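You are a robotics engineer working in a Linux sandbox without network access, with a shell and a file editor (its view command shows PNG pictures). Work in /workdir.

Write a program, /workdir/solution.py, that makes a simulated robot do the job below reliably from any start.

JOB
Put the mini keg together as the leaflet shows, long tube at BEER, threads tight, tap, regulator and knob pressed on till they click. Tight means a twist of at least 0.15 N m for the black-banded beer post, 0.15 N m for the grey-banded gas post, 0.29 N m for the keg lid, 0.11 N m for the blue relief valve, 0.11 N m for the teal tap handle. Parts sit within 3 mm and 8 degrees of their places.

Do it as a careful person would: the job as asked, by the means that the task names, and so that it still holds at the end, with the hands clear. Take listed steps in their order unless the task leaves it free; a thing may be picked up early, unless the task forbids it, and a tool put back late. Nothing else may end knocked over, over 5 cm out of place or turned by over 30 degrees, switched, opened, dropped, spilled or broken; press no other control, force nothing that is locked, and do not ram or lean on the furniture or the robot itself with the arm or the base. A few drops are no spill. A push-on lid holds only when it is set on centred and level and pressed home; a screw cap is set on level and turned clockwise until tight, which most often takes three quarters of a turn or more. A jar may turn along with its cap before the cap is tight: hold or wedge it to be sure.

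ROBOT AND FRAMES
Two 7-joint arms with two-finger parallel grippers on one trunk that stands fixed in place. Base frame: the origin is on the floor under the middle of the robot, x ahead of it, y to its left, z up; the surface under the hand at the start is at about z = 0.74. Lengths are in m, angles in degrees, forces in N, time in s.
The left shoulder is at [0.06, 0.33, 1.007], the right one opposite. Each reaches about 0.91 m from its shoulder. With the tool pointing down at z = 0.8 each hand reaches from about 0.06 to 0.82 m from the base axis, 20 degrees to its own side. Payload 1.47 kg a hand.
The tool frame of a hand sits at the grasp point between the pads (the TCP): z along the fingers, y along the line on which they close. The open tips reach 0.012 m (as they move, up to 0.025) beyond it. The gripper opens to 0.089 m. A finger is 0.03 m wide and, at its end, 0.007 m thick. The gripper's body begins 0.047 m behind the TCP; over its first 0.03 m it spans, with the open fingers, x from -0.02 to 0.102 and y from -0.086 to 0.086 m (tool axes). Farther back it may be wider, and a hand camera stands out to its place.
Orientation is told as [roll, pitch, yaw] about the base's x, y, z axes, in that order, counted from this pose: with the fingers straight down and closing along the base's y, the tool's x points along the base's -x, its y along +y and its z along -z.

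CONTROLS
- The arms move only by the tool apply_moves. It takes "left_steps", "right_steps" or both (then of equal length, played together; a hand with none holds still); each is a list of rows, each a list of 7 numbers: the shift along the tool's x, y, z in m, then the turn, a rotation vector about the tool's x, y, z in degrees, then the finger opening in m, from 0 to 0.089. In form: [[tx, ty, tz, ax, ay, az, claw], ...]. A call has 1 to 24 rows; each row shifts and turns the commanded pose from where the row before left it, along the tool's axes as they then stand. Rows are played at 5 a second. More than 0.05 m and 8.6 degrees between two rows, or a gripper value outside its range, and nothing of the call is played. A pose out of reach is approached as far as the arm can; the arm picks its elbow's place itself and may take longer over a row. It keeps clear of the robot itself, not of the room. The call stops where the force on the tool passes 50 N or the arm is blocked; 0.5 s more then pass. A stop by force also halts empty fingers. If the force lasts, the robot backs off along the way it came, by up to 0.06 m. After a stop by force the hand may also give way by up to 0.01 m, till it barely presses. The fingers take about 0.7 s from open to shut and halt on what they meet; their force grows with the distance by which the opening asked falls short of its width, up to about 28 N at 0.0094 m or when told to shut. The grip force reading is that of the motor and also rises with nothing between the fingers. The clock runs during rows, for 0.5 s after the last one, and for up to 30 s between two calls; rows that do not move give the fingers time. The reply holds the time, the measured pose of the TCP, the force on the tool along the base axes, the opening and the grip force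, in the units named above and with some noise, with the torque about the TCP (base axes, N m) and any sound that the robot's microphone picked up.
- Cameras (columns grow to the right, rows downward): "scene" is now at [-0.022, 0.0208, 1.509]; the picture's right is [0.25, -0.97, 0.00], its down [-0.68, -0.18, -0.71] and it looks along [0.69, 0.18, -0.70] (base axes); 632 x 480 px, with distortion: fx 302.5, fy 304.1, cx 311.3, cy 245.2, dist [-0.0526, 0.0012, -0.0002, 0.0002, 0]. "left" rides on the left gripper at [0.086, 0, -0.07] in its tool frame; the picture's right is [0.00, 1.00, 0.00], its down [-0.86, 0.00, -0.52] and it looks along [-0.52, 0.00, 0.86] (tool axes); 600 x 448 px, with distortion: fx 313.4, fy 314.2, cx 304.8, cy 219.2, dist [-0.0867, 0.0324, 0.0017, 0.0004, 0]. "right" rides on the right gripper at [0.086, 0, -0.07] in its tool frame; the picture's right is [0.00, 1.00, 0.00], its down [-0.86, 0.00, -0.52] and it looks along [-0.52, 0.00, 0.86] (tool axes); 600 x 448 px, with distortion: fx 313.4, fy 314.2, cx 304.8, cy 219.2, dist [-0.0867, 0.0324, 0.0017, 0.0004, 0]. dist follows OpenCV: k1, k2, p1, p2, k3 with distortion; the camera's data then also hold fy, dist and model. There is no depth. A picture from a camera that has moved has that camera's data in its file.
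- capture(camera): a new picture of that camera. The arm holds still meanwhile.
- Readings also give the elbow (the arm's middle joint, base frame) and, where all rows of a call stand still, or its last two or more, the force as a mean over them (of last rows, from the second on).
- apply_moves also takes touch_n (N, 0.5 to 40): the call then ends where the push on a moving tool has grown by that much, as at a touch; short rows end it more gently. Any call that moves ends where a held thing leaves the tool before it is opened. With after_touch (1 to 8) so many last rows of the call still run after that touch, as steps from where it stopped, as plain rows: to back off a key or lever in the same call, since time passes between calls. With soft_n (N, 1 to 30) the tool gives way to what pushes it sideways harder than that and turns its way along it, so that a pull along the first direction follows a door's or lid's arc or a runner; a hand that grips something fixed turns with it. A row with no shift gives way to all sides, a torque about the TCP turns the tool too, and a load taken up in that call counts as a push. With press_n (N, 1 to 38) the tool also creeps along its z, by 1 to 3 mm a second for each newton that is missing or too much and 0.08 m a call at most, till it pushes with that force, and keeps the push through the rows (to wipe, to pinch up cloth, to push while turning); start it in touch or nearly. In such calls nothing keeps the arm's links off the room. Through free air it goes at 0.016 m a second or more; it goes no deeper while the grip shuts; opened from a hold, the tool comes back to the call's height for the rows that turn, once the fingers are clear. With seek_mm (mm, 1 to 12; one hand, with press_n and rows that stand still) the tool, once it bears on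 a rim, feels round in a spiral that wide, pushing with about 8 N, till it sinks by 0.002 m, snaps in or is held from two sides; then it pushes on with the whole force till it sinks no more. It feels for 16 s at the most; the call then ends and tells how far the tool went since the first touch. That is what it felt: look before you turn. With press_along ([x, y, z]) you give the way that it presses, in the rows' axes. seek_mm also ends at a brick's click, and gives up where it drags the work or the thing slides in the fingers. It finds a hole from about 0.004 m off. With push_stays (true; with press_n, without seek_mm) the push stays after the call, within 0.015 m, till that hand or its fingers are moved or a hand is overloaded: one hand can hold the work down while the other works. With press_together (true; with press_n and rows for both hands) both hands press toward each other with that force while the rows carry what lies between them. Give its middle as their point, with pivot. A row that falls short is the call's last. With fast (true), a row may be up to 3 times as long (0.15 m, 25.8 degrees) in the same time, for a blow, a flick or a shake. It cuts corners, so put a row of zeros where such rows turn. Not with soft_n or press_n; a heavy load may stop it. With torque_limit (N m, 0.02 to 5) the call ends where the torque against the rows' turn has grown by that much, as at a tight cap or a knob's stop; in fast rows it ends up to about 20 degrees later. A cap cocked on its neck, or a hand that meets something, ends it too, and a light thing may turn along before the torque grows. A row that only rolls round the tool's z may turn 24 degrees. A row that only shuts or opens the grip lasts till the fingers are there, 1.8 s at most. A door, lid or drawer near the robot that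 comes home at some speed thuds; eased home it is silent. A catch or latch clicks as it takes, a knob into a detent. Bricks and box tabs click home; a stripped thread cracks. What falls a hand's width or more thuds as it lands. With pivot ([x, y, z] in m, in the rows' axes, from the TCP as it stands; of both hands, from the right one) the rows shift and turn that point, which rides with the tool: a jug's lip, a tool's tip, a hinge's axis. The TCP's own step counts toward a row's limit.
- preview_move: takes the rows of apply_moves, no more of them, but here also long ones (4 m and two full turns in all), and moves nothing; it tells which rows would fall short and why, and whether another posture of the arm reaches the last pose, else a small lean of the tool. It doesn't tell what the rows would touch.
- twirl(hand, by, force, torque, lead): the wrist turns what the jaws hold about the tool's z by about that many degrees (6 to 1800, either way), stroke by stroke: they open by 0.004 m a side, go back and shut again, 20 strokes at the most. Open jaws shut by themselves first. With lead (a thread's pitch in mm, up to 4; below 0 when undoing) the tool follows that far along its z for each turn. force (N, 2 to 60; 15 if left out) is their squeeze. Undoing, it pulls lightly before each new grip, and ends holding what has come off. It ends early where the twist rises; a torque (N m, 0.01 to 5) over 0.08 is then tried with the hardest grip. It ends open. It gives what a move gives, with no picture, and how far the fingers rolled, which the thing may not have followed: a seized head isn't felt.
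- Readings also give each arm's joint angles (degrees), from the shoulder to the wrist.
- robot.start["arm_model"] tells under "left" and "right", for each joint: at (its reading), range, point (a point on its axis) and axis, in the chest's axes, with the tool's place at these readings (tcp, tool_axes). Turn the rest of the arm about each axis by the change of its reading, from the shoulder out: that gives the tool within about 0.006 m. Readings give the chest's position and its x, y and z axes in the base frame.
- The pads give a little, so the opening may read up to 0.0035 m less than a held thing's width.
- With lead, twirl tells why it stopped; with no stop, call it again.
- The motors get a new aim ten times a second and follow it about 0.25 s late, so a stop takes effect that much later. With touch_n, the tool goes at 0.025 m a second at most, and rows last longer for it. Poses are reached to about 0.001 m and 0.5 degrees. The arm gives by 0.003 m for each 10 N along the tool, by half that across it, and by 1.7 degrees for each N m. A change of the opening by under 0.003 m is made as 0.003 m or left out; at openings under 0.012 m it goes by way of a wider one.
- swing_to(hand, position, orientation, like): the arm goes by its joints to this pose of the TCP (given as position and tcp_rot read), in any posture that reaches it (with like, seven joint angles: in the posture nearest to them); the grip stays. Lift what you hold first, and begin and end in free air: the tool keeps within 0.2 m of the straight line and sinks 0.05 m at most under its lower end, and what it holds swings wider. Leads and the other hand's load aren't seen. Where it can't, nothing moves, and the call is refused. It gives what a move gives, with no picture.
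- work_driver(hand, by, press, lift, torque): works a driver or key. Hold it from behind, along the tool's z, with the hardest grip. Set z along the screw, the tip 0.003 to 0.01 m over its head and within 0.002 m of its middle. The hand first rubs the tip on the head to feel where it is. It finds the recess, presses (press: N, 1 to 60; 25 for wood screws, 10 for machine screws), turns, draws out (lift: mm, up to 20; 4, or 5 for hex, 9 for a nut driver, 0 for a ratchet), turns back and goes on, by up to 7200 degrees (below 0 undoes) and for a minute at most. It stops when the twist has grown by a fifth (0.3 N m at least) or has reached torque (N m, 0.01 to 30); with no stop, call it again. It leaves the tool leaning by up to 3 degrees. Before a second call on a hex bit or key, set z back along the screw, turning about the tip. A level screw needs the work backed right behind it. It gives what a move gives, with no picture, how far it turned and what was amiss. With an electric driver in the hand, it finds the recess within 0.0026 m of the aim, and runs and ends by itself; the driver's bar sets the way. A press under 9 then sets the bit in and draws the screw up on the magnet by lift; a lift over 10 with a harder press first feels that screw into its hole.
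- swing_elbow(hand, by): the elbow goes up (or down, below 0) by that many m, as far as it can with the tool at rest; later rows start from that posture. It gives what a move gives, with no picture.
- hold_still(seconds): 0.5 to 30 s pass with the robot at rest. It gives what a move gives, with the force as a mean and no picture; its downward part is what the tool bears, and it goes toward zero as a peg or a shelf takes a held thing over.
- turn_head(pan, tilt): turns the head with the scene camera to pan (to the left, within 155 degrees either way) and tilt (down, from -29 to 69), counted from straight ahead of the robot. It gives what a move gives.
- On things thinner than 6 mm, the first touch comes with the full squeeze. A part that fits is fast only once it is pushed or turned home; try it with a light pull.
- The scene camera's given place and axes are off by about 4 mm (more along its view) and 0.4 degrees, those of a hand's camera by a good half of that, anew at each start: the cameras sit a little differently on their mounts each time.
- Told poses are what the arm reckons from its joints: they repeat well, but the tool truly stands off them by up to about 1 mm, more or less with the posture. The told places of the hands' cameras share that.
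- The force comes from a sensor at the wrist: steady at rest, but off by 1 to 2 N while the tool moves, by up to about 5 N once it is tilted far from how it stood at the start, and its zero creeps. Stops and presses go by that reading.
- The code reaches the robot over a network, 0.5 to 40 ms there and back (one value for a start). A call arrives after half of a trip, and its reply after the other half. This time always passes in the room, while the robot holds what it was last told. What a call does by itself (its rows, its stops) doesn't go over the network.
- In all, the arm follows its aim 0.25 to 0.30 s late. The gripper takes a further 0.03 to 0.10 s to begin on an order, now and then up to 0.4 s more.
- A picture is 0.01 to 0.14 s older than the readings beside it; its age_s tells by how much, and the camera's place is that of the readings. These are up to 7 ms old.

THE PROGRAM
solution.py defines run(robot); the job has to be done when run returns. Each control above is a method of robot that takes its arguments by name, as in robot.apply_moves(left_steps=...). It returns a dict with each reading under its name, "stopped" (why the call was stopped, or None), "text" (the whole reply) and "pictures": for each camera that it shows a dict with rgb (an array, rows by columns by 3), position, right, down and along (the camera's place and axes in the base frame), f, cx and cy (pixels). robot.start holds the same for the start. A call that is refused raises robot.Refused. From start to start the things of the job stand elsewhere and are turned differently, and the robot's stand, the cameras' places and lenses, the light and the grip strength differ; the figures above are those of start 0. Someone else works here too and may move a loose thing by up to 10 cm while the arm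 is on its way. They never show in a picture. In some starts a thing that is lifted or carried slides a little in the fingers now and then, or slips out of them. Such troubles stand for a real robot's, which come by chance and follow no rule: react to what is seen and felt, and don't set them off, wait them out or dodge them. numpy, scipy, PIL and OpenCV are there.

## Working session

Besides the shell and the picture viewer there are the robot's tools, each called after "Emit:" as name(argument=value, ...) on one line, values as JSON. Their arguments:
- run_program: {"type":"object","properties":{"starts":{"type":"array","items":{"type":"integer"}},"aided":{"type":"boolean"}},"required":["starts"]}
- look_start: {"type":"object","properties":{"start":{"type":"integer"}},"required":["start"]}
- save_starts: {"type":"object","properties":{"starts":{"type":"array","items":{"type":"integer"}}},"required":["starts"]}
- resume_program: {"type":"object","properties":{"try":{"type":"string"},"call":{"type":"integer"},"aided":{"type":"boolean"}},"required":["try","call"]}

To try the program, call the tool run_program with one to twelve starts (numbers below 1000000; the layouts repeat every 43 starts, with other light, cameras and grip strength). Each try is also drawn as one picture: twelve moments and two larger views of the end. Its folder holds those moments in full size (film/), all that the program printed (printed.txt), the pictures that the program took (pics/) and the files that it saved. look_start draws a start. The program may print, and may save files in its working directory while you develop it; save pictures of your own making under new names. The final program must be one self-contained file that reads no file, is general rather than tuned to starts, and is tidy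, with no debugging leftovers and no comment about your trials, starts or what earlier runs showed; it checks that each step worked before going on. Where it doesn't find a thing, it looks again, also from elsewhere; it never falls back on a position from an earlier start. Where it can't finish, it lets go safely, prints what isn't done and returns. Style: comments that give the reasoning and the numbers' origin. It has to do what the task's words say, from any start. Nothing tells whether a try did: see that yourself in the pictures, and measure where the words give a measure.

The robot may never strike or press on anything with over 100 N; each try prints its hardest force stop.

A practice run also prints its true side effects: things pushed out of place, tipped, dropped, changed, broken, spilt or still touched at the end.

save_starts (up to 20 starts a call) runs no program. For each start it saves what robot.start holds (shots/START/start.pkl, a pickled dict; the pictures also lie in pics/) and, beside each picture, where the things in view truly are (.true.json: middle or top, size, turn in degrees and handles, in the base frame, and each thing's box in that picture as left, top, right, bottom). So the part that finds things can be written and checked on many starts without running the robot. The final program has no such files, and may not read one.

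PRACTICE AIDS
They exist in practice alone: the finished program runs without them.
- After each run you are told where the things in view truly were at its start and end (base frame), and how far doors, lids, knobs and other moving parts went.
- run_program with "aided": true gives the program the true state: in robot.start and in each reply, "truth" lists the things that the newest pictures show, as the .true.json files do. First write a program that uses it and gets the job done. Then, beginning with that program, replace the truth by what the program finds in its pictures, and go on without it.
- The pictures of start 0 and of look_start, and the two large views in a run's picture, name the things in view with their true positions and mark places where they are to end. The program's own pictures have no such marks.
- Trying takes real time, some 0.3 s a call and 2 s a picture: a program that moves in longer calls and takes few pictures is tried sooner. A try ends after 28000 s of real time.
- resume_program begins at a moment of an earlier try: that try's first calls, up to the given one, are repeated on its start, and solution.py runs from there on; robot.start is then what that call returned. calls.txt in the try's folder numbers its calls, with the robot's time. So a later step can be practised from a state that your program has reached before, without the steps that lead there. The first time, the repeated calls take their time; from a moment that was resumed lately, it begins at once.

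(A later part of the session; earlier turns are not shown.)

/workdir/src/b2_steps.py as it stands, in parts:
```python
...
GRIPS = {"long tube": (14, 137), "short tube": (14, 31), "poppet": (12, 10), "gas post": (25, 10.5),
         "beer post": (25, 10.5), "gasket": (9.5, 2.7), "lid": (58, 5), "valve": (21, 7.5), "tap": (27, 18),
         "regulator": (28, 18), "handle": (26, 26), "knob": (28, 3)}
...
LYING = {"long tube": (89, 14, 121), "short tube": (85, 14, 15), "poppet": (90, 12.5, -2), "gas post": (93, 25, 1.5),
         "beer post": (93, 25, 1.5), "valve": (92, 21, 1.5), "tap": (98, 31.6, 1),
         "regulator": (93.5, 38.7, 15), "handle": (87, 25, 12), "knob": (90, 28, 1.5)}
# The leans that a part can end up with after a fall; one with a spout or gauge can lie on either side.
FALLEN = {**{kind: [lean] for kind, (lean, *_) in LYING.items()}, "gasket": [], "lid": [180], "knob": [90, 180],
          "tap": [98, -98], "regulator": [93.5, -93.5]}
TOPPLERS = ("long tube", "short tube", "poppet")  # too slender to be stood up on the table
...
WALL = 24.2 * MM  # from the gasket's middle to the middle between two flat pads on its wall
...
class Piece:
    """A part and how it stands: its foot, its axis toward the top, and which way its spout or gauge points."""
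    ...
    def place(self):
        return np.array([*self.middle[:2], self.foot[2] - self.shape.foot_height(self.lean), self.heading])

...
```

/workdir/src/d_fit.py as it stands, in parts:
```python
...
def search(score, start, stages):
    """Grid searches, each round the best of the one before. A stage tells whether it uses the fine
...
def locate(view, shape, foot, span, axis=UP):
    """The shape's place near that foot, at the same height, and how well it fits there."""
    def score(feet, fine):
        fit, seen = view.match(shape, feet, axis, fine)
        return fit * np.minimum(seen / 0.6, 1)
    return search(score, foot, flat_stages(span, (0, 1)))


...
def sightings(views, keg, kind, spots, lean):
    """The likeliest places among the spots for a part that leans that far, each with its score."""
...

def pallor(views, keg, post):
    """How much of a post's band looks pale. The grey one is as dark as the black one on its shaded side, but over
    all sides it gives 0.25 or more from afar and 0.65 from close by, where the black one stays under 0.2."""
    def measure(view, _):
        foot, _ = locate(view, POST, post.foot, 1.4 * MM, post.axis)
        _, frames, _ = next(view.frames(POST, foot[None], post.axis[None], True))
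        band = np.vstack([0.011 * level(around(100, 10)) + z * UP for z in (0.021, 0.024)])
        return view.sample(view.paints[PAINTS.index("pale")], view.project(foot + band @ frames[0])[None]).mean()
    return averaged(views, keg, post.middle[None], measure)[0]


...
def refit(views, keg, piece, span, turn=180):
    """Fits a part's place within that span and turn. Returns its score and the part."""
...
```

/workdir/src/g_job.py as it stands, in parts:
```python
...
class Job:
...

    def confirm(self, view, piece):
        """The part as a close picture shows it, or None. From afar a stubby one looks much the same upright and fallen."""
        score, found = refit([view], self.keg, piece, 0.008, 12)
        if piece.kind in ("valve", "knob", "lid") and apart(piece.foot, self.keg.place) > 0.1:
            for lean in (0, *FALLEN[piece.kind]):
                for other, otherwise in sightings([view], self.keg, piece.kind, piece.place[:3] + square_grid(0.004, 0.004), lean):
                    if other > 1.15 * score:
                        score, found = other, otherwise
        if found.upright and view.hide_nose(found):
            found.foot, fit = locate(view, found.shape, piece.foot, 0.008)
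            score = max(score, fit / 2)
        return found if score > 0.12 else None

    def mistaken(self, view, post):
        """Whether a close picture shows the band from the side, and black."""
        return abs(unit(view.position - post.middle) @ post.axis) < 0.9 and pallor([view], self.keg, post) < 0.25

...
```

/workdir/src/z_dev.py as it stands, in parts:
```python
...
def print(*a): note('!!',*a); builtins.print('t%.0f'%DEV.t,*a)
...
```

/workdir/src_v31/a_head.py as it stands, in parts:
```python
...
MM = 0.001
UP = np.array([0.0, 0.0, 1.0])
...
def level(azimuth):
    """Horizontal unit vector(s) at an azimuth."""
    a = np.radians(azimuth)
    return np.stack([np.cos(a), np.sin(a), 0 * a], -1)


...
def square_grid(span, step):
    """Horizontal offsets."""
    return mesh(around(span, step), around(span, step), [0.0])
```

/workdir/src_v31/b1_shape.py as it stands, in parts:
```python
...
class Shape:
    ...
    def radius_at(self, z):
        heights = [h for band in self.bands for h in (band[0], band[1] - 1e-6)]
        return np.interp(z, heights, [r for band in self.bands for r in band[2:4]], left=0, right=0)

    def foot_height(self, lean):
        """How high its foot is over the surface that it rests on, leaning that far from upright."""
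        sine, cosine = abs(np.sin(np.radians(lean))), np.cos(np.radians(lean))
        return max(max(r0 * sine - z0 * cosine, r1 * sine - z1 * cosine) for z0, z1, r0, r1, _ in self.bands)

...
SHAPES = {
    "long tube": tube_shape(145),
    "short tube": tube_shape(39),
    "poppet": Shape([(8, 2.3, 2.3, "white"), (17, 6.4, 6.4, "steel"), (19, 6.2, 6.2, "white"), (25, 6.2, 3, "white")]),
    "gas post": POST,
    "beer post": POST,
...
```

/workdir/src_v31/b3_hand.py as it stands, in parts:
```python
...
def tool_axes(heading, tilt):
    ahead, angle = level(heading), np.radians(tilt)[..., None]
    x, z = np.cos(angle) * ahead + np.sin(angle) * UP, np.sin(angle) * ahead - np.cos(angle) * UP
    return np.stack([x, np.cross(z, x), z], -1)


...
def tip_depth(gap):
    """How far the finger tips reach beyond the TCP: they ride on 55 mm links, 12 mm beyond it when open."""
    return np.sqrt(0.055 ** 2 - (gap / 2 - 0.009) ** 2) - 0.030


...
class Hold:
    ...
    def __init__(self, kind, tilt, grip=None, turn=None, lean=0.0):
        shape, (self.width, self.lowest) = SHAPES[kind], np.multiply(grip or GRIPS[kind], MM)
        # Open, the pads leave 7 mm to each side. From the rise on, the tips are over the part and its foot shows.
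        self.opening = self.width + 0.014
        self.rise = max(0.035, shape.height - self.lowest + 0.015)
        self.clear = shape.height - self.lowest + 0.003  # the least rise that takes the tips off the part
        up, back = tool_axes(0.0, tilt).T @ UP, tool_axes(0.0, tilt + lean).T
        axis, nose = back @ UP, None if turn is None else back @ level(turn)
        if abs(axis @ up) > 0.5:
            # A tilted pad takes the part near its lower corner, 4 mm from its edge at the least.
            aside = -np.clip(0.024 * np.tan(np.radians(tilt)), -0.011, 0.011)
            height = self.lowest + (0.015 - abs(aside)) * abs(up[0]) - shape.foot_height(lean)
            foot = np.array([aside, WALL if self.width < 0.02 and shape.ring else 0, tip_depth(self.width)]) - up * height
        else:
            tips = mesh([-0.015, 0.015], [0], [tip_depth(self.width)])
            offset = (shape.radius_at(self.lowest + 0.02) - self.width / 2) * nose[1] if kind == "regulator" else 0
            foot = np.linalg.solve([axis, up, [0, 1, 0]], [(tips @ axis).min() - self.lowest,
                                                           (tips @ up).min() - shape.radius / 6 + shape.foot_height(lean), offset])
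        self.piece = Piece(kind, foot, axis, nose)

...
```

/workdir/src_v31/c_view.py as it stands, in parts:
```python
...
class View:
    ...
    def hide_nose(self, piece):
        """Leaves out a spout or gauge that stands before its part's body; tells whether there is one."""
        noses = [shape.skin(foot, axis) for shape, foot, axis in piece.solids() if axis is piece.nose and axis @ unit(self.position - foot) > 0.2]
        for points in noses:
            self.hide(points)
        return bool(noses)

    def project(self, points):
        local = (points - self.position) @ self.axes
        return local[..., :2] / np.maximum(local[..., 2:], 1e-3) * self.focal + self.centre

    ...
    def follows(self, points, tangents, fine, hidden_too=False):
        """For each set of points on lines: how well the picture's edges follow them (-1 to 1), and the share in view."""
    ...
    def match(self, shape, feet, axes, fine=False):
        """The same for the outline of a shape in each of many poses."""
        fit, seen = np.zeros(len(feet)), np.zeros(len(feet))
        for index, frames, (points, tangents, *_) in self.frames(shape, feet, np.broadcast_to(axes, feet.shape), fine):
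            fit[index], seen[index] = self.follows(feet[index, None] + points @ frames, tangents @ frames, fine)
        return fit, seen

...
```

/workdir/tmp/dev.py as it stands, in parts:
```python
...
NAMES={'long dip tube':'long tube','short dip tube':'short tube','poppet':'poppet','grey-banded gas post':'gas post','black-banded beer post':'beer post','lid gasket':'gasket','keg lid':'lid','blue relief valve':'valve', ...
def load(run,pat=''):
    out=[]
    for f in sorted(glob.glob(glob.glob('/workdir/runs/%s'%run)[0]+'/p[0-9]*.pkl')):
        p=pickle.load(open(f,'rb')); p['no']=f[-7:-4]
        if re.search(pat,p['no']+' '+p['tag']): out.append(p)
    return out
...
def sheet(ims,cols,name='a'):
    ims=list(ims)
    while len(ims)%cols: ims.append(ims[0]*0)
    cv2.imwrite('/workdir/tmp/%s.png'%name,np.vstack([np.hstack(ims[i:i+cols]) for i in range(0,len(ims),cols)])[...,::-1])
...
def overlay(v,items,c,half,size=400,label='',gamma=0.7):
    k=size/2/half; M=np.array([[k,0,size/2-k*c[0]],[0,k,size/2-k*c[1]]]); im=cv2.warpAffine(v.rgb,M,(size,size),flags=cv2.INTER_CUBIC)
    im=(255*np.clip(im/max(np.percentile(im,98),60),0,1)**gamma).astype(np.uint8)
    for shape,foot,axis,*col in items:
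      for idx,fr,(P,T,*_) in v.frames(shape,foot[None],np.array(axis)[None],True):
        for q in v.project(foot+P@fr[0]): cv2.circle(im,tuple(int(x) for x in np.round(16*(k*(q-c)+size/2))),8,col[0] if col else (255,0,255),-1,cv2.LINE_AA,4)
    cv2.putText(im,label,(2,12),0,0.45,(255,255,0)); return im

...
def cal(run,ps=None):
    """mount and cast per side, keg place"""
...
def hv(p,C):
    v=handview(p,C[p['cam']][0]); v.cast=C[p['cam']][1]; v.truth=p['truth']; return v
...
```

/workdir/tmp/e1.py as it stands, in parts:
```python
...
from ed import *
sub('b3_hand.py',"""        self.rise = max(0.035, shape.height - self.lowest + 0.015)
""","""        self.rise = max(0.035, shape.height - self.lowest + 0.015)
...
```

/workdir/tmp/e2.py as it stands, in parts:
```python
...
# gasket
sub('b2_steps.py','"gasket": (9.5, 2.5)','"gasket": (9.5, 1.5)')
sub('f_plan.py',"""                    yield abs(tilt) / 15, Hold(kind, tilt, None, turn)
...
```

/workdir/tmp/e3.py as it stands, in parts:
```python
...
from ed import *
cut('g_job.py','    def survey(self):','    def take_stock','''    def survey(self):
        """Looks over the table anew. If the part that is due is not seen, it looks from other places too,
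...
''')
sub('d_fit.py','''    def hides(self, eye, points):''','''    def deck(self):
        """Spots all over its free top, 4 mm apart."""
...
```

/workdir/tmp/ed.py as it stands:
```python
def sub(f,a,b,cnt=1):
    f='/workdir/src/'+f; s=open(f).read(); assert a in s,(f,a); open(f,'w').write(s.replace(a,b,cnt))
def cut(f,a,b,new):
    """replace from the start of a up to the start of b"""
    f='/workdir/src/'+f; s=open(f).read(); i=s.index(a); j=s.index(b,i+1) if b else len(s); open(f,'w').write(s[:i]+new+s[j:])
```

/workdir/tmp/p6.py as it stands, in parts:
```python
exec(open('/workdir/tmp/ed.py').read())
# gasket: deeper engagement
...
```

```bash
cd /workdir; cat > tmp/t67.py <<'E'
import re,glob,collections
D=collections.defaultdict(list)
for f in sorted(glob.glob('/workdir/runs/0[1-9]*/log.txt')):
    cur=None
    for l in open(f):
        m=re.match(r'== plan (.+) (left|right) cost \S+ tilt (\S+) width (\S+)',l)
        if m: cur=(m[1]+('/pin' if float(m[4])<9 else ''),int(m[3]))
        m=re.search(r'true-believed \[(.*)\] tilt (\d+)',l)
        if m and cur: D[cur[0]].append((cur[1],int(m[2]),f.split('/')[3])); cur=None
        if 'slipped out' in l and cur: D[cur[0]].append((cur[1],99,f.split('/')[3])); cur=None
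for k,v in D.items():
    by=collections.defaultdict(list)
    for t,tt,r in v: by[int(round(t/10.01))*10].append(tt)
    print(k,' | '.join('%d: n%d %s'%(t,len(by[t]),','.join(str(x) if x<99 else 'S' for x in sorted(by[t]) if x>3)) for t in sorted(by)))
E
python3 tmp/t67.py; cat > tmp/t68.py <<'E'
exec(open('/workdir/tmp/dev.py').read())
ims=[]
for spec in sys.argv[2:]:
    run,nos=spec.split(':'); ps=load(run); C=cal(run,ps)
    for p in ps:
        if p['no'] in nos.split(','):
            v=hv(p,C); t=[t for t in p['truth'] if NAMES.get(t['name'])==sys.argv[1]]
            c=v.project(np.array(t[0]['centre'])) if t else np.array([300,250.]); d=np.linalg.norm(np.array(t[0]['centre'])-v.position) if t else 0.15
            ims.append(overlay(v,[],c,(SHAPES[sys.argv[1]].radius+0.025)/d*314,size=300,label='%s %s %s'%(run[4:],p['no'],t and t[0]['tilt'])))
sheet(ims,5)
E
grep -n "approach lid\|sight lid" runs/033_start17/log.txt | cut -c1-40 | tr '\n' ';' | cut -c1-900; grep -n "approach valve" runs/033_start4/log.txt | head -3
```

```text
gas post -30: n1  | -20: n3  | -10: n3  | 0: n26 S,S,S,S,S,S | 10: n1 
beer post -20: n1  | -10: n5  | 0: n17  | 10: n2 8 | 20: n3 S | 50: n1 
lid -20: n2 S,S | -10: n3 S | 0: n22 S,S,S,S,S | 10: n3 S | 20: n3  | 30: n1  | 50: n3 22,45,S
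regulator -20: n1  | -10: n2  | 0: n9 S | 10: n12 
gasket 0: n45 18,24,S,S
long tube 0: n6  | 10: n16  | 20: n6  | 30: n1 
short tube -80: n1 S | -20: n6  | -10: n4  | 0: n14  | 10: n4  | 60: n1 
poppet -10: n1  | 0: n49 S | 10: n6  | 20: n1 
valve -20: n1  | -10: n9 S,S,S,S | 0: n21 S,S,S,S,S | 20: n1 
tap -20: n3  | -10: n6  | 0: n18 
handle -30: n2  | -10: n2  | 0: n19 S | 10: n1 
knob -20: n1  | -10: n6 S | 0: n4  | 10: n10  | 20: n1 
tap/pin 0: n1 
261:#204   pic 039 approach lid;290:#227   pic 049 approach lid;323:#254   pic 059 approach lid;353:#278   pic 069 approach lid;360:#284   pic 070 sight lid;396:#314   pic 080 approach lid;404:#321   pic 081 sight lid;467:#373   pic 093 approach lid;475:#379   pic 094 sight lid;492:#392   pic 096 sight lid;506:#403   pic 097 sight lid;520:#414   pic 098 sight lid;537:#427   pic 100 sight lid;551:#438   pic 101 sight lid;598:#477   pic 111 approach lid;604:#483   pic 112 sight lid;619:#494   pic 114 sight lid;633:#505   pic 115 sight lid;647:#516   pic 116 sight lid;664:#529   pic 118 sight lid;678:#540   pic 119 sight lid;723:#577   pic 129 approach lid;728:#582   pic 130 sight lid;748:#598   pic 132 sight lid;764:#611   pic 133 sight lid;778:#622   pic 134 sight lid;795:#635   pic 136 sight lid;798:#637   pic 137 sight lid;812:#648   pic 138 sight lid;860:#687   pic 148 approach lid;866
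333:#260   pic 046 approach valve
368:#288   pic 056 approach valve
498:#391   pic 074 approach valve
```

```bash
cd /workdir; python3 tmp/t68.py lid 033_start17:039,049,059,070,081,083,084,093,094,111; cp tmp/a.png tmp/b.png; python3 tmp/t68.py valve 033_start4:046,048,049,050,051,056,057,074; python3 - <<'E'
import cv2,numpy as np
a=cv2.imread('/workdir/tmp/a.png');b=cv2.imread('/workdir/tmp/b.png');cv2.imwrite('/workdir/tmp/a.png',np.vstack([b,a]))
E
sed -n 405,425p runs/033_start17/log.txt | cut -c1-170
```

```text
      sight: in hand moved [-2.8  0.  -3.4] lean -0.1 0.0 keg moved [ 0.  -1.2] site [ 0.  -0.1] true-believed [  6.3   0.1 -19.2] tilt 45
#322 t589.7 r set_on n5  0.5468 0.0931 0.9481 h74.8 t50.0 F4.6,-0.9,5.2  g56.8/24 q3=10 q7=-98 
#323 t591.1 r lower n7 touch_=7.0 0.5466 0.0931 0.9482 h74.7 t49.8 F4.8,-0.7,0.0  g56.8/24 q3=10 q7=-99 row 4: 
#324 t604.0 r press n1 press_=8.0,seek_m=4.0 0.5439 0.1032 0.9482 h77.4 t49.9 F4.0,-2.6,7.6 T0.27,0.29,0.35 g56.8/25 q3=11 q7=-99  the right tool went since the first tou
#325 t605.0 r press n2  0.5443 0.1031 0.9481 h77.9 t50.1 F4.2,-1.1,5.2 T0.31,0.27,0.33 g56.8/24 q3=11 q7=-99 
      SET False aim err [-6.6  5.3] foot z 0.9191
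#326 t605.8 r seat n1  0.5443 0.1030 0.9481 h77.9 t50.1 F4.4,-1.1,5.0  g56.8/25 q3=11 q7=-99 
#327 t606.9 r seat n3 touch_=7.0 0.5429 0.1023 0.9488 h77.9 t49.5 F5.4,-0.6,-0.3  g56.8/24 q3=11 q7=-98 
#328 t610.9 r fly n17  0.4870 0.0999 1.0484 h0.5 t19.7 F-1.2,-1.1,-0.6  g56.8/24 q3=-4 q7=55 
#329   pic 082 view_keg lid
      keg [0.5489 0.1015 0.3275] err [-0.1  0.5] yaw -90.0
#330 t617.3 r fly n17  0.5334 0.0522 0.9648 h75.4 t50.7 F2.2,5.2,8.9  g56.8/24 q3=-3 q7=-103 
#331 t618.2 r swing_elbow n0 by=0.3 0.5333 0.0524 0.9646 h75.4 t50.7 F2.1,5.5,8.9  g56.8/24 q3=-3 q7=-103 
#332 t619.4 r fly n3  0.5292 0.0514 0.9549 h75.7 t50.1 F-1.3,10.0,6.0  g56.8/24 q3=-3 q7=-103 
!! lid: the arm fell short
#333 t622.9 r fly n17  0.7146 -0.0074 0.8085 h58.7 t49.4 F2.2,-1.1,-0.5  g0.0/20 q3=-3 q7=-110 row 15: the held thing left the tool heard: thud
#334 t623.9 r let_go n1  0.7150 -0.0075 0.8083 h58.8 t49.3 F2.3,-1.1,0.0  g11.9/0 q3=-3 q7=-109 
#335 t625.0 r rise n3  0.7142 -0.0073 0.8484 h58.7 t49.2 F2.4,-1.3,-0.4  g11.9/0 q3=-5 q7=-104 
#336 t627.8 r fly n10 fast=1.0 0.4879 0.1009 1.0351 h-0.2 t20.2 F-0.7,-1.3,1.0  g0.0/21 q3=-51 q7=45 
#337   pic 083 view_keg lid
      keg [0.548  0.1012 0.8075] err [-0.   1.2] yaw -89.0
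```

View /workdir/tmp/a.png

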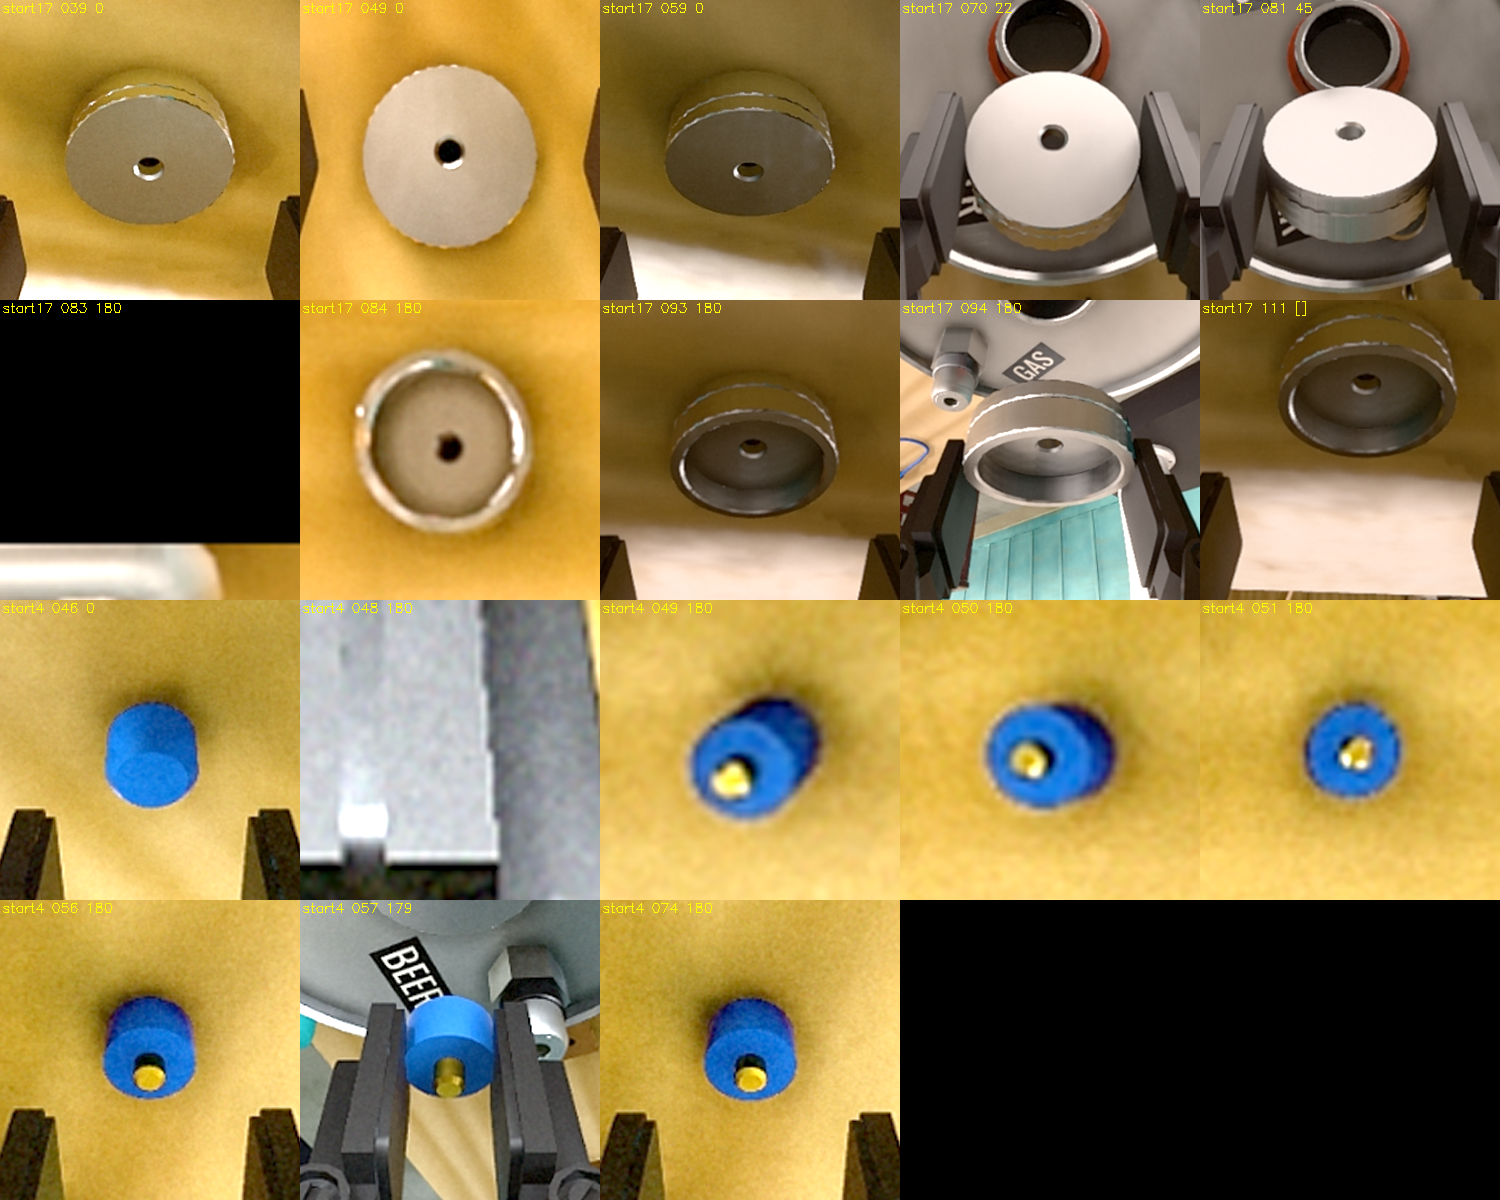

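```bash
cd /workdir; cp -r src src_v33; python3 - <<'E'
exec(open('/workdir/tmp/ed.py').read())
cut('b3_hand.py','            # A tilted pad takes','        else:\n            tips','''            # A tilted pad takes the part near its lower corner: 15 mm over that, the axis is as far from its side as from its tip.
            ahead = np.copysign(1, tilt) * tool_axes(0.0, tilt).T @ level(0.0)
            corner = np.array([np.copysign(0.015, -tilt if tilt else -1), WALL * shape.ring, tip_depth(self.width)])
            foot = corner + ahead * 0.015 * np.tan(np.radians(45 - abs(tilt))) - up * (self.lowest - shape.foot_height(lean))
''')
sub('b3_hand.py','''            ahead = np.copysign(1, tilt) * tool_axes(0.0, tilt).T @ level(0.0)
            corner = np.array([np.copysign(0.015, -tilt if tilt else -1), WALL * shape.ring, tip_depth(self.width)])
''','''            way = -1 if tilt < 0 else 1
            ahead, corner = way * tool_axes(0.0, tilt)[0], np.array([-0.015 * way, WALL * shape.ring, tip_depth(self.width)])
''')
sub('b2_steps.py','"lid": (58, 5)','"lid": (58, 2.5)')
sub('b2_steps.py','''"beer post": (93, 25, 1.5), "valve"''','''"beer post": (93, 25, 1.5), "lid": (90, 58, 1.5), "valve"''')
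sub('b2_steps.py','''"gasket": [], "lid": [180], "knob": [90, 180],
          "tap": [98, -98], "regulator": [93.5, -93.5]}''','''"gasket": [], "tap": [98, -98], "regulator": [93.5, -93.5]}
STUBBY = ("lid", "valve", "knob")  # these can also land on their heads''')
sub('d_fit.py','''def pallor(''','''def way_up(view, piece):
    """A standing part the way up that a close picture shows. Its foot has a rim that its top lacks: that of its bore or its stem."""
    shape, under, out = piece.shape, piece.place[:3], level(np.arange(0, 360, 10.0))
    foot, _ = locate(view, shape, under + shape.height * UP, 0.006, -UP)
    rims = foot + square_grid(1.5 * MM, 0.3 * MM)[:, None] + out * (shape.bores[0] or shape.radius_at(MM))
    view.rim = view.follows(rims, np.cross(UP, out) * MM, True)[0].max()
    if view.rim > 0.35:
        return Piece(piece.kind, foot, -UP)
    return piece if piece.upright else Piece(piece.kind, locate(view, shape, under, 0.006)[0])


def pallor(''')
cut('g_job.py','    def confirm','    def mistaken','''    def confirm(self, view, piece):
        """The part as a close picture shows it, or None. From afar a stubby one looks much the same any way up."""
        score, found = refit([view], self.keg, piece, 0.008, 12)
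        # The paint tells little where a spout hides the body, or where the lid's top mirrors the wood.
        if not found.lying and (view.hide_nose(found) or piece.kind == "lid"):
            found.foot, fit = locate(view, found.shape, piece.foot, 0.008, piece.axis)
            score = max(score, fit / 2)
        if piece.kind in STUBBY and piece in self.room.loose:
            for lean in (0, 180, *FALLEN[piece.kind]):
                for other, otherwise in sightings([view], self.keg, piece.kind, piece.place[:3] + square_grid(0.004, 0.004), lean):
                    if other > 1.15 * score:
                        score, found = other, otherwise
            found = found if found.lying else way_up(view, found)
        return found if score > 0.12 else None

''')
E
cat tmp/t40.py | head -40
```

```text
exec(open('/workdir/tmp/dev.py').read())
rows=[];ims=[]
def boxmid(q): return q.middle+(0 if q.nose is None else q.nose*{'tap':0.016,'regulator':0.0045}[q.kind])
for run in sum([runs(a) for a in sys.argv[1:]],[]):
    ps=load(run); C=cal(run,ps)
    for p in ps:
        if not p['tag'].startswith('approach'): continue
        v=hv(p,C); j=Job.__new__(Job); j.keg=keg=keg_at(p)
        ts=[t for t in p['truth'] if t['name'] in NAMES and t['tilt']<5]
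        if not ts: continue
        t=min(ts,key=lambda t:np.linalg.norm(np.array(t['centre'])-v.hand[0]))
        if np.linalg.norm(np.array(t['centre'])-v.hand[0])>0.14 or apart(np.array(t['centre']),v.hand[0])>0.03: continue
        kind=NAMES[t['name']]; f=truefoot(t); nose=level(t['yaw']-90.+6) if kind in NOSES else None
        q0=Piece(kind,f+[0.003,-0.002,0],UP,nose); s,_=refit([v],keg,q0,0.008,12)
        q=j.confirm(v,q0) or q0
        e=apart(q.foot,f)*1000; de=0 if nose is None else wrap(bearing(q.nose)-t['yaw']+90)
        rows.append((kind,s,e,de))
        if s<0.18 or e>2.5 or abs(de)>5 or not q.upright:
            print(run,p['no'],kind,'s %.2f err %.1f nose %.0f lean %.0f'%(s,e,de,q.lean))
            ims.append(overlay(v,list(q.solids()),v.project(q.middle),70,280,run+' '+p['no']))
for k in SHAPES:
    r=np.array([x[1:] for x in rows if x[0]==k])
    if len(r): print(k,len(r),'score min %.2f med %.2f'%(r[:,0].min(),np.median(r[:,0])),'err med %.1f max %.1f'%(np.median(r[:,1]),r[:,1].max()),r[:,2].round() if k in NOSES else '')
if ims: sheet(ims[:20],5)
```

```bash
cd /workdir && wc -l src/*.py && cat src/a_head.py src/b1_shape.py src/b2_steps.py
```

```text
    67 src/a_head.py
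   141 src/b1_shape.py
   111 src/b2_steps.py
   124 src/b3_hand.py
   142 src/c_view.py
   377 src/d_fit.py
   228 src/e_arm.py
   241 src/f_plan.py
   560 src/g_job.py
   157 src/z_dev.py
  2148 total
"""Assembles the mini keg in the leaflet's order with two arms and their hand cameras.

Every part is a turned solid. It is found by matching its outline and paint in pictures, taken with a
grip that is planned round the other things, looked at again over its place, set down by touch, and
then screwed tight or pressed home. Lengths are in m, angles in degrees. The sizes of the keg and its
parts were measured on the kit; those of the robot come from its description.
"""
from collections import namedtuple
from functools import cached_property, lru_cache

import cv2
import numpy as np
from scipy.optimize import least_squares, linear_sum_assignment
from scipy.spatial.transform import Rotation

MM = 0.001
UP = np.array([0.0, 0.0, 1.0])
TABLE = 0.74


class Mishap(Exception):
    """A step did not go as planned; it is tried again after a new look."""


def wrap(angle):
    return (angle + 180.0) % 360.0 - 180.0


def unit(v):
    return v / np.maximum(np.linalg.norm(v, axis=-1, keepdims=True), 1e-12)


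def level(azimuth):
    """Horizontal unit vector(s) at an azimuth."""
    a = np.radians(azimuth)
    return np.stack([np.cos(a), np.sin(a), 0 * a], -1)


def level_frames(azimuths):
    """For each azimuth, the rows ahead, left and up."""
    return np.stack([level(azimuths), level(azimuths + 90), level(azimuths) * 0 + UP], 1)


def bearing(v):
    return np.degrees(np.arctan2(v[..., 1], v[..., 0]))


def at_height(point, z):
    return np.array([point[0], point[1], z])


def apart(a, b):
    """Horizontal distance."""
    return np.linalg.norm(a[..., :2] - b[..., :2], axis=-1)


def mesh(*lines):
    return np.stack(np.meshgrid(*lines, indexing="ij"), -1).reshape(-1, len(lines))


def around(span, step):
    return np.arange(-round(span / step), round(span / step) + 1) * step


def square_grid(span, step):
    """Horizontal offsets."""
    return mesh(around(span, step), around(span, step), [0.0])


# ---------------------------------------------------------------------------------------------- shapes

PAINTS = ["steel", "dark", "grey", "pale", "band", "white", "red", "blue", "teal", "yellow"]


class Shape:
    """A turned solid. Bands are (top, radius below, radius above, paint) in mm from the foot up;
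    bores are the radii of the openings in its foot and its top."""

    def __init__(self, bands, bores=(0, 0), ring=False):
        lows = [0] + [band[0] for band in bands[:-1]]
        self.bands = [(z * MM, top * MM, r0 * MM, r1 * MM, paint) for z, (top, r0, r1, paint) in zip(lows, bands)]
        self.bores = [r * MM for r in bores]
        self.ring = ring
        self.height = self.bands[-1][1]
        self.radius = max(max(band[2:4]) for band in self.bands)
        self.templates = {}

    def radius_at(self, z):
        heights = [h for band in self.bands for h in (band[0], band[1] - 1e-6)]
        return np.interp(z, heights, [r for band in self.bands for r in band[2:4]], left=0, right=0)

    def foot_height(self, lean):
        """How high its foot is over the surface that it rests on, leaning that far from upright."""
        sine, cosine = abs(np.sin(np.radians(lean))), np.cos(np.radians(lean))
        return max(max(r0 * sine - z0 * cosine, r1 * sine - z1 * cosine) for z0, z1, r0, r1, _ in self.bands)

    def skin(self, foot, axis):
        """Rings of points over the surface."""
        first = unit(np.cross(axis, level(90.0) if abs(axis[2]) > 0.5 else UP))
        ring = level(np.arange(0, 360, 30.0)) @ [first, np.cross(axis, first), axis]
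        return foot + np.vstack([ring * max(r0, r1) + axis * z for z0, z1, r0, r1, _ in self.bands
                                 for z in np.linspace(z0, z1, 2 + int((z1 - z0) / 0.03))])

    def in_sight(self, points, eye):
        """Marches from each point toward the eye and tells whether the solid is out of the way."""
        rays = points[:, None] + unit(eye - points)[:, None] * np.geomspace(0.7 * MM, 0.15, 24)[:, None]
        return (np.hypot(rays[..., 0], rays[..., 1]) > self.radius_at(rays[..., 2]) - 0.1 * MM).all(1)

    def outline(self, eye, spacing):
        """Points and tangents on the contours and rims seen from an eye in the shape's xz plane."""
        points, tangents = [], []

        def facing(z, r, slope, cosine):
            return eye[0] * cosine - r - slope * (eye[2] - z) > 0

        def rim(z, r, slopes=None):
            count = max(8, int(2 * np.pi * r / spacing))
            out = level((np.arange(count) + 0.5) * 360 / count)
            if slopes:  # a smooth joint shows only where the surface turns away there
                out = out[facing(z, r, slopes[0], out[:, 0]) != facing(z, r, slopes[1], out[:, 0])]
            points.append(out * r + UP * z)
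            tangents.append(np.cross(UP, out) * 2 * np.pi * r / count)

        below = None
        for z0, z1, r0, r1, paint in self.bands:
            slope, count = (r1 - r0) / (z1 - z0), min(14, max(1, round((z1 - z0) / spacing)))
            z = z0 + (np.arange(count) + 0.5) * (z1 - z0) / count
            cosine = (r0 + slope * (eye[2] - z0)) / max(eye[0], 1e-6)
            for side in (-1, 1) if abs(cosine) < 1 else ():
                out = level(side * np.degrees(np.arccos(cosine)))
                points.append(np.outer(r0 + slope * (z - z0), out) + np.outer(z, UP))
                tangents.append(np.tile((out * slope + UP) * (z1 - z0) / count, (count, 1)))
            step = below is not None and abs(below[0] - r0) > 0.4 * MM
            rim(z0, r0, (below[1], slope) if below and not step and below[2] == paint else None)
            if step:
                rim(z0, below[0])
            below = (r1, slope, paint)
        rim(self.height, below[0])
        for z, r in zip((0, self.height), self.bores):
            if r:
                rim(z, r)
        points, tangents = np.vstack(points), np.vstack(tangents)
        seen = self.in_sight(points, eye)
        return points[seen], tangents[seen]

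    def patches(self, eye, count):
        """Points spread evenly over what the eye sees of the surface, with normals and paints."""
        rings = []  # height, radius, normal's radial and axial part, area, paint
        inner = self.bores[0]
        rings += [] if self.ring or not inner else [(0, inner / 2, 0, -1, inner ** 2, "dark")]
        below = "dark"
        for z0, z1, r0, r1, paint in self.bands + [(self.height, self.height, self.bores[1], 0, None)]:
            for share in (0.3, 0.7):
                r = inner + share * (r0 - inner)
                rings.append((z0, r, 0, np.sign(inner - r0), r * abs(r0 - inner), paint if r0 > inner else below))
                if paint:
                    r = r0 + share * (r1 - r0)
                    rings.append((z0 + share * (z1 - z0), r, 1, (r0 - r1) / (z1 - z0), r * (z1 - z0), paint))
            inner, below = r1, paint
        if self.bores[1] and not self.ring:
            rings.append((self.height, self.bores[1] / 2, 0, 1, self.bores[1] ** 2, "dark"))
        out = level(np.arange(7.5, 360, 15.0))
        points = np.vstack([out * r + UP * z for z, r, *_ in rings])
        normals = np.vstack([(out * radial + UP * axial) * area for _, _, radial, axial, area, _ in rings])
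        paints = np.repeat([PAINTS.index(ring[5] or "dark") for ring in rings], len(out))
        shown = np.maximum((normals * unit(eye - points)).sum(1), 0) * self.in_sight(points, eye)
        picks = np.searchsorted(np.cumsum(shown), (np.arange(count) + 0.5) / count * shown.sum())
        return points[picks], unit(normals[picks]), paints[picks]

    def template(self, angle, distance, fine):
        """Outline and patches for an eye at this angle (degrees) off the axis and this distance from the middle."""
        key = (angle, distance, fine)
        if key not in self.templates:
            eye = UP * self.height / 2 + distance * np.array([np.sin(np.radians(angle)), 0, np.cos(np.radians(angle))])
            spacing = max(self.radius / 3, 3 * MM) / (2.5 if fine else 1)
            self.templates[key] = self.outline(eye, spacing) + self.patches(eye, 48 if fine else 20)
        return self.templates[key]


def tube_shape(length):
    return Shape([(length - 5, 3.8, 3.8, "steel"), (length, 7, 7, "steel")], (2.6, 2.6))


POST = Shape([(18, 12.9, 12.9, "steel"), (25, 10.8, 10.8, "band"), (37, 9.7, 9.7, "steel"), (40, 9.7, 8, "steel")], (7, 3))
SHAPES = {
    "long tube": tube_shape(145),
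    "short tube": tube_shape(39),
    "poppet": Shape([(8, 2.3, 2.3, "white"), (17, 6.4, 6.4, "steel"), (19, 6.2, 6.2, "white"), (25, 6.2, 3, "white")]),
    "gas post": POST,
    "beer post": POST,
    "gasket": Shape([(6, 29, 29, "red")], (24, 24), ring=True),
    "lid": Shape([(18, 29, 29, "steel")], (23, 4.2)),
    "valve": Shape([(6, 3.5, 3.5, "yellow"), (18, 10.5, 10.5, "blue"), (21, 10.5, 8, "blue")]),
    "tap": Shape([(14, 15.8, 15.8, "dark"), (31, 13.5, 13.5, "dark"), (50.8, 10.5, 10.5, "steel"),
                  (52.5, 10.5, 8.7, "steel"), (64, 3.7, 3.7, "steel")], (10, 0)),
    "regulator": Shape([(14, 15.9, 15.9, "grey"), (31.4, 13.4, 13.4, "grey"), (50, 13.7, 13.7, "steel"),
                        (52.3, 13.7, 12.3, "steel"), (63.5, 4, 4, "yellow")], (10, 0)),
    "handle": Shape([(10, 10.5, 10.5, "teal"), (45, 10.5, 13, "teal"), (51.5, 13, 12.3, "teal"), (55, 12.3, 7.5, "teal")],
                    (4.5, 0)),
    "knob": Shape([(10, 14, 14, "yellow"), (15, 14, 12.5, "yellow")], (3.7, 0)),
}
PORT = Shape([(12, 8, 8, "steel")], (0, 4.3))
NECK = Shape([(16, 23, 23, "steel")], (0, 19.7))
BARREL = Shape([(168, 102, 102, "steel")], (0, 97))
FLANGE = Shape([(12, 8, 8, "steel"), (17, 7, 7, "steel")], (0, 2.6))  # a port with its tube in
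# What sticks out sideways: its shape, how far from the axis it begins and at what height.
NOSES = {"tap": (Shape([(36, 4.2, 4.2, "steel")]), 11 * MM, 42 * MM),
         "regulator": (Shape([(11, 11, 11, "steel")]), 14 * MM, 41 * MM)}


# ---------------------------------------------------------------------------------------------- the job

DECK = 0.9  # the keg's top plate
STAND = 0.768  # top of the block that holds the long tube and the poppets
# Places across the keg, to the left of its neck as seen from the front, where the labels are.
BEER, MIDDLE, GAS = -0.068, 0.0, 0.068

# Heights of a part's foot: where it meets what takes it, where it comes to rest when set on, and where it ends.
# A thread has its pitch and the twist that the job asks for.
Step = namedtuple("Step", "kind site entry rest home fixing pitch twist", defaults=(None, 0, 0))
STEPS = [
    Step("long tube", BEER, 0.912, 0.772, 0.772),
    Step("short tube", GAS, 0.912, 0.878, 0.878),
    Step("poppet", BEER, 0.917, 0.909, 0.909),
    Step("poppet", GAS, 0.917, 0.909, 0.909),
    Step("gas post", GAS, 0.934, 0.9045, 0.900, "screw", 1.5 * MM, 0.15),
    Step("beer post", BEER, 0.934, 0.9045, 0.900, "screw", 1.5 * MM, 0.15),
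    Step("gasket", MIDDLE, 0.916, 0.915, 0.900),
    Step("lid", MIDDLE, 0.916, 0.913, 0.906, "screw", 3 * MM, 0.29),
    Step("valve", MIDDLE, 0.924, 0.922, 0.918, "screw", 1.1 * MM, 0.11),
    Step("tap", BEER, 0.940, 0.928, 0.927, "snap"),
    Step("regulator", GAS, 0.940, 0.928, 0.927, "snap"),
    Step("handle", BEER, 0.991, 0.9855, 0.979, "screw", 3 * MM, 0.11),
    Step("knob", GAS, 0.991, 0.980, 0.979, "snap"),
]

# How each part is taken, in mm: its width between the pads, and how high over its foot the fingers'
# lowest corner stays. That is as low as the place on the keg allows: the posts' fingers pass over the
# keg's rim, and the tubes hang by their flanges. The gasket is taken by its wall, so it stays round.
GRIPS = {"long tube": (14, 137), "short tube": (14, 31), "poppet": (12, 10), "gas post": (25, 10.5),
         "beer post": (25, 10.5), "gasket": (9.5, 2.7), "lid": (58, 2.5), "valve": (21, 7.5), "tap": (27, 18),
         "regulator": (28, 18), "handle": (26, 26), "knob": (28, 3)}
PINS = {"tap": (8, 53.5), "regulator": (7, 53.5)}
# A part that has fallen over: how far it then leans from upright, which follows from its outline, and its
# grip. The fingers have to clear the table as it lies and as it stands; the regulator is taken across its gauge.
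LYING = {"long tube": (89, 14, 121), "short tube": (85, 14, 15), "poppet": (90, 12.5, -2), "gas post": (93, 25, 1.5),
         "beer post": (93, 25, 1.5), "lid": (90, 58, 1.5), "valve": (92, 21, 1.5), "tap": (98, 31.6, 1),
         "regulator": (93.5, 38.7, 15), "handle": (87, 25, 12), "knob": (90, 28, 1.5)}
# The leans that a part can end up with after a fall; one with a spout or gauge can lie on either side.
FALLEN = {**{kind: [lean] for kind, (lean, *_) in LYING.items()}, "gasket": [], "tap": [98, -98], "regulator": [93.5, -93.5]}
STUBBY = ("lid", "valve", "knob")  # these can also land on their heads
TOPPLERS = ("long tube", "short tube", "poppet")  # too slender to be stood up on the table
IN_STAND = {"long tube": 0.748, "poppet": 0.760}  # height of the foot
WALL = 24.2 * MM  # from the gasket's middle to the middle between two flat pads on its wall


def resting(kind, places, lean):
    """Feet, axes and noses of a part at rest. A place is the point of the surface under its middle and a heading;
    the part leans toward that heading, and its spout or gauge points to the left, down to the table if it lies."""
    shape, sine, cosine = SHAPES[kind], np.sin(np.radians(lean)), np.cos(np.radians(lean))
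    ahead, left = level(places[..., 3]), level(places[..., 3] + 90)
    feet = places[..., :3] - ahead * sine * shape.height / 2 + UP * shape.foot_height(lean)
    return feet, ahead * sine + UP * cosine, unit(left - 0.14 * abs(sine) * UP) if kind in NOSES else None


class Piece:
    """A part and how it stands: its foot, its axis toward the top, and which way its spout or gauge points."""

    def __init__(self, kind, foot, axis=UP, nose=None):
        self.kind, self.shape = kind, SHAPES[kind]
        self.foot, self.axis, self.nose = foot, axis, nose
        self.score = 1.0  # how well it was seen

    @classmethod
    def at(cls, kind, place, lean):
        return cls(kind, *resting(kind, place, lean))

    @property
    def middle(self):
        return self.foot + self.axis * self.shape.height / 2

    @property
    def upright(self):
        return self.axis[2] > 0.5

    @property
    def lying(self):
        return abs(self.axis[2]) <= 0.5

    @property
    def heading(self):
        return bearing(self.axis) if self.nose is None else bearing(self.nose) - 90

    @property
    def lean(self):
        return np.degrees(np.arctan2(self.axis @ level(self.heading), self.axis[2]))

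    @property
    def place(self):
        return np.array([*self.middle[:2], self.foot[2] - self.shape.foot_height(self.lean), self.heading])

    def moved(self, turn, shift):
        return Piece(self.kind, turn @ self.foot + shift, turn @ self.axis, None if self.nose is None else turn @ self.nose)

    def solids(self):
        """The turned solids that it is made of, each as shape, foot and axis."""
        yield self.shape, self.foot, self.axis
        if self.nose is not None:
            shape, out, height = NOSES[self.kind]
            yield shape, self.foot + self.axis * height + self.nose * out, self.nose

    def points(self):
        return np.vstack([shape.skin(foot, axis) for shape, foot, axis in self.solids()])

    def columns(self):
        """What it takes up, as columns from the table: the ends of a line, a radius round it, a top."""
        for shape, foot, axis in self.solids():
            top = foot + axis * shape.height
            yield [*foot[:2], *top[:2], shape.radius, max(foot[2], top[2]) + shape.radius * np.hypot(*axis[:2])]
```

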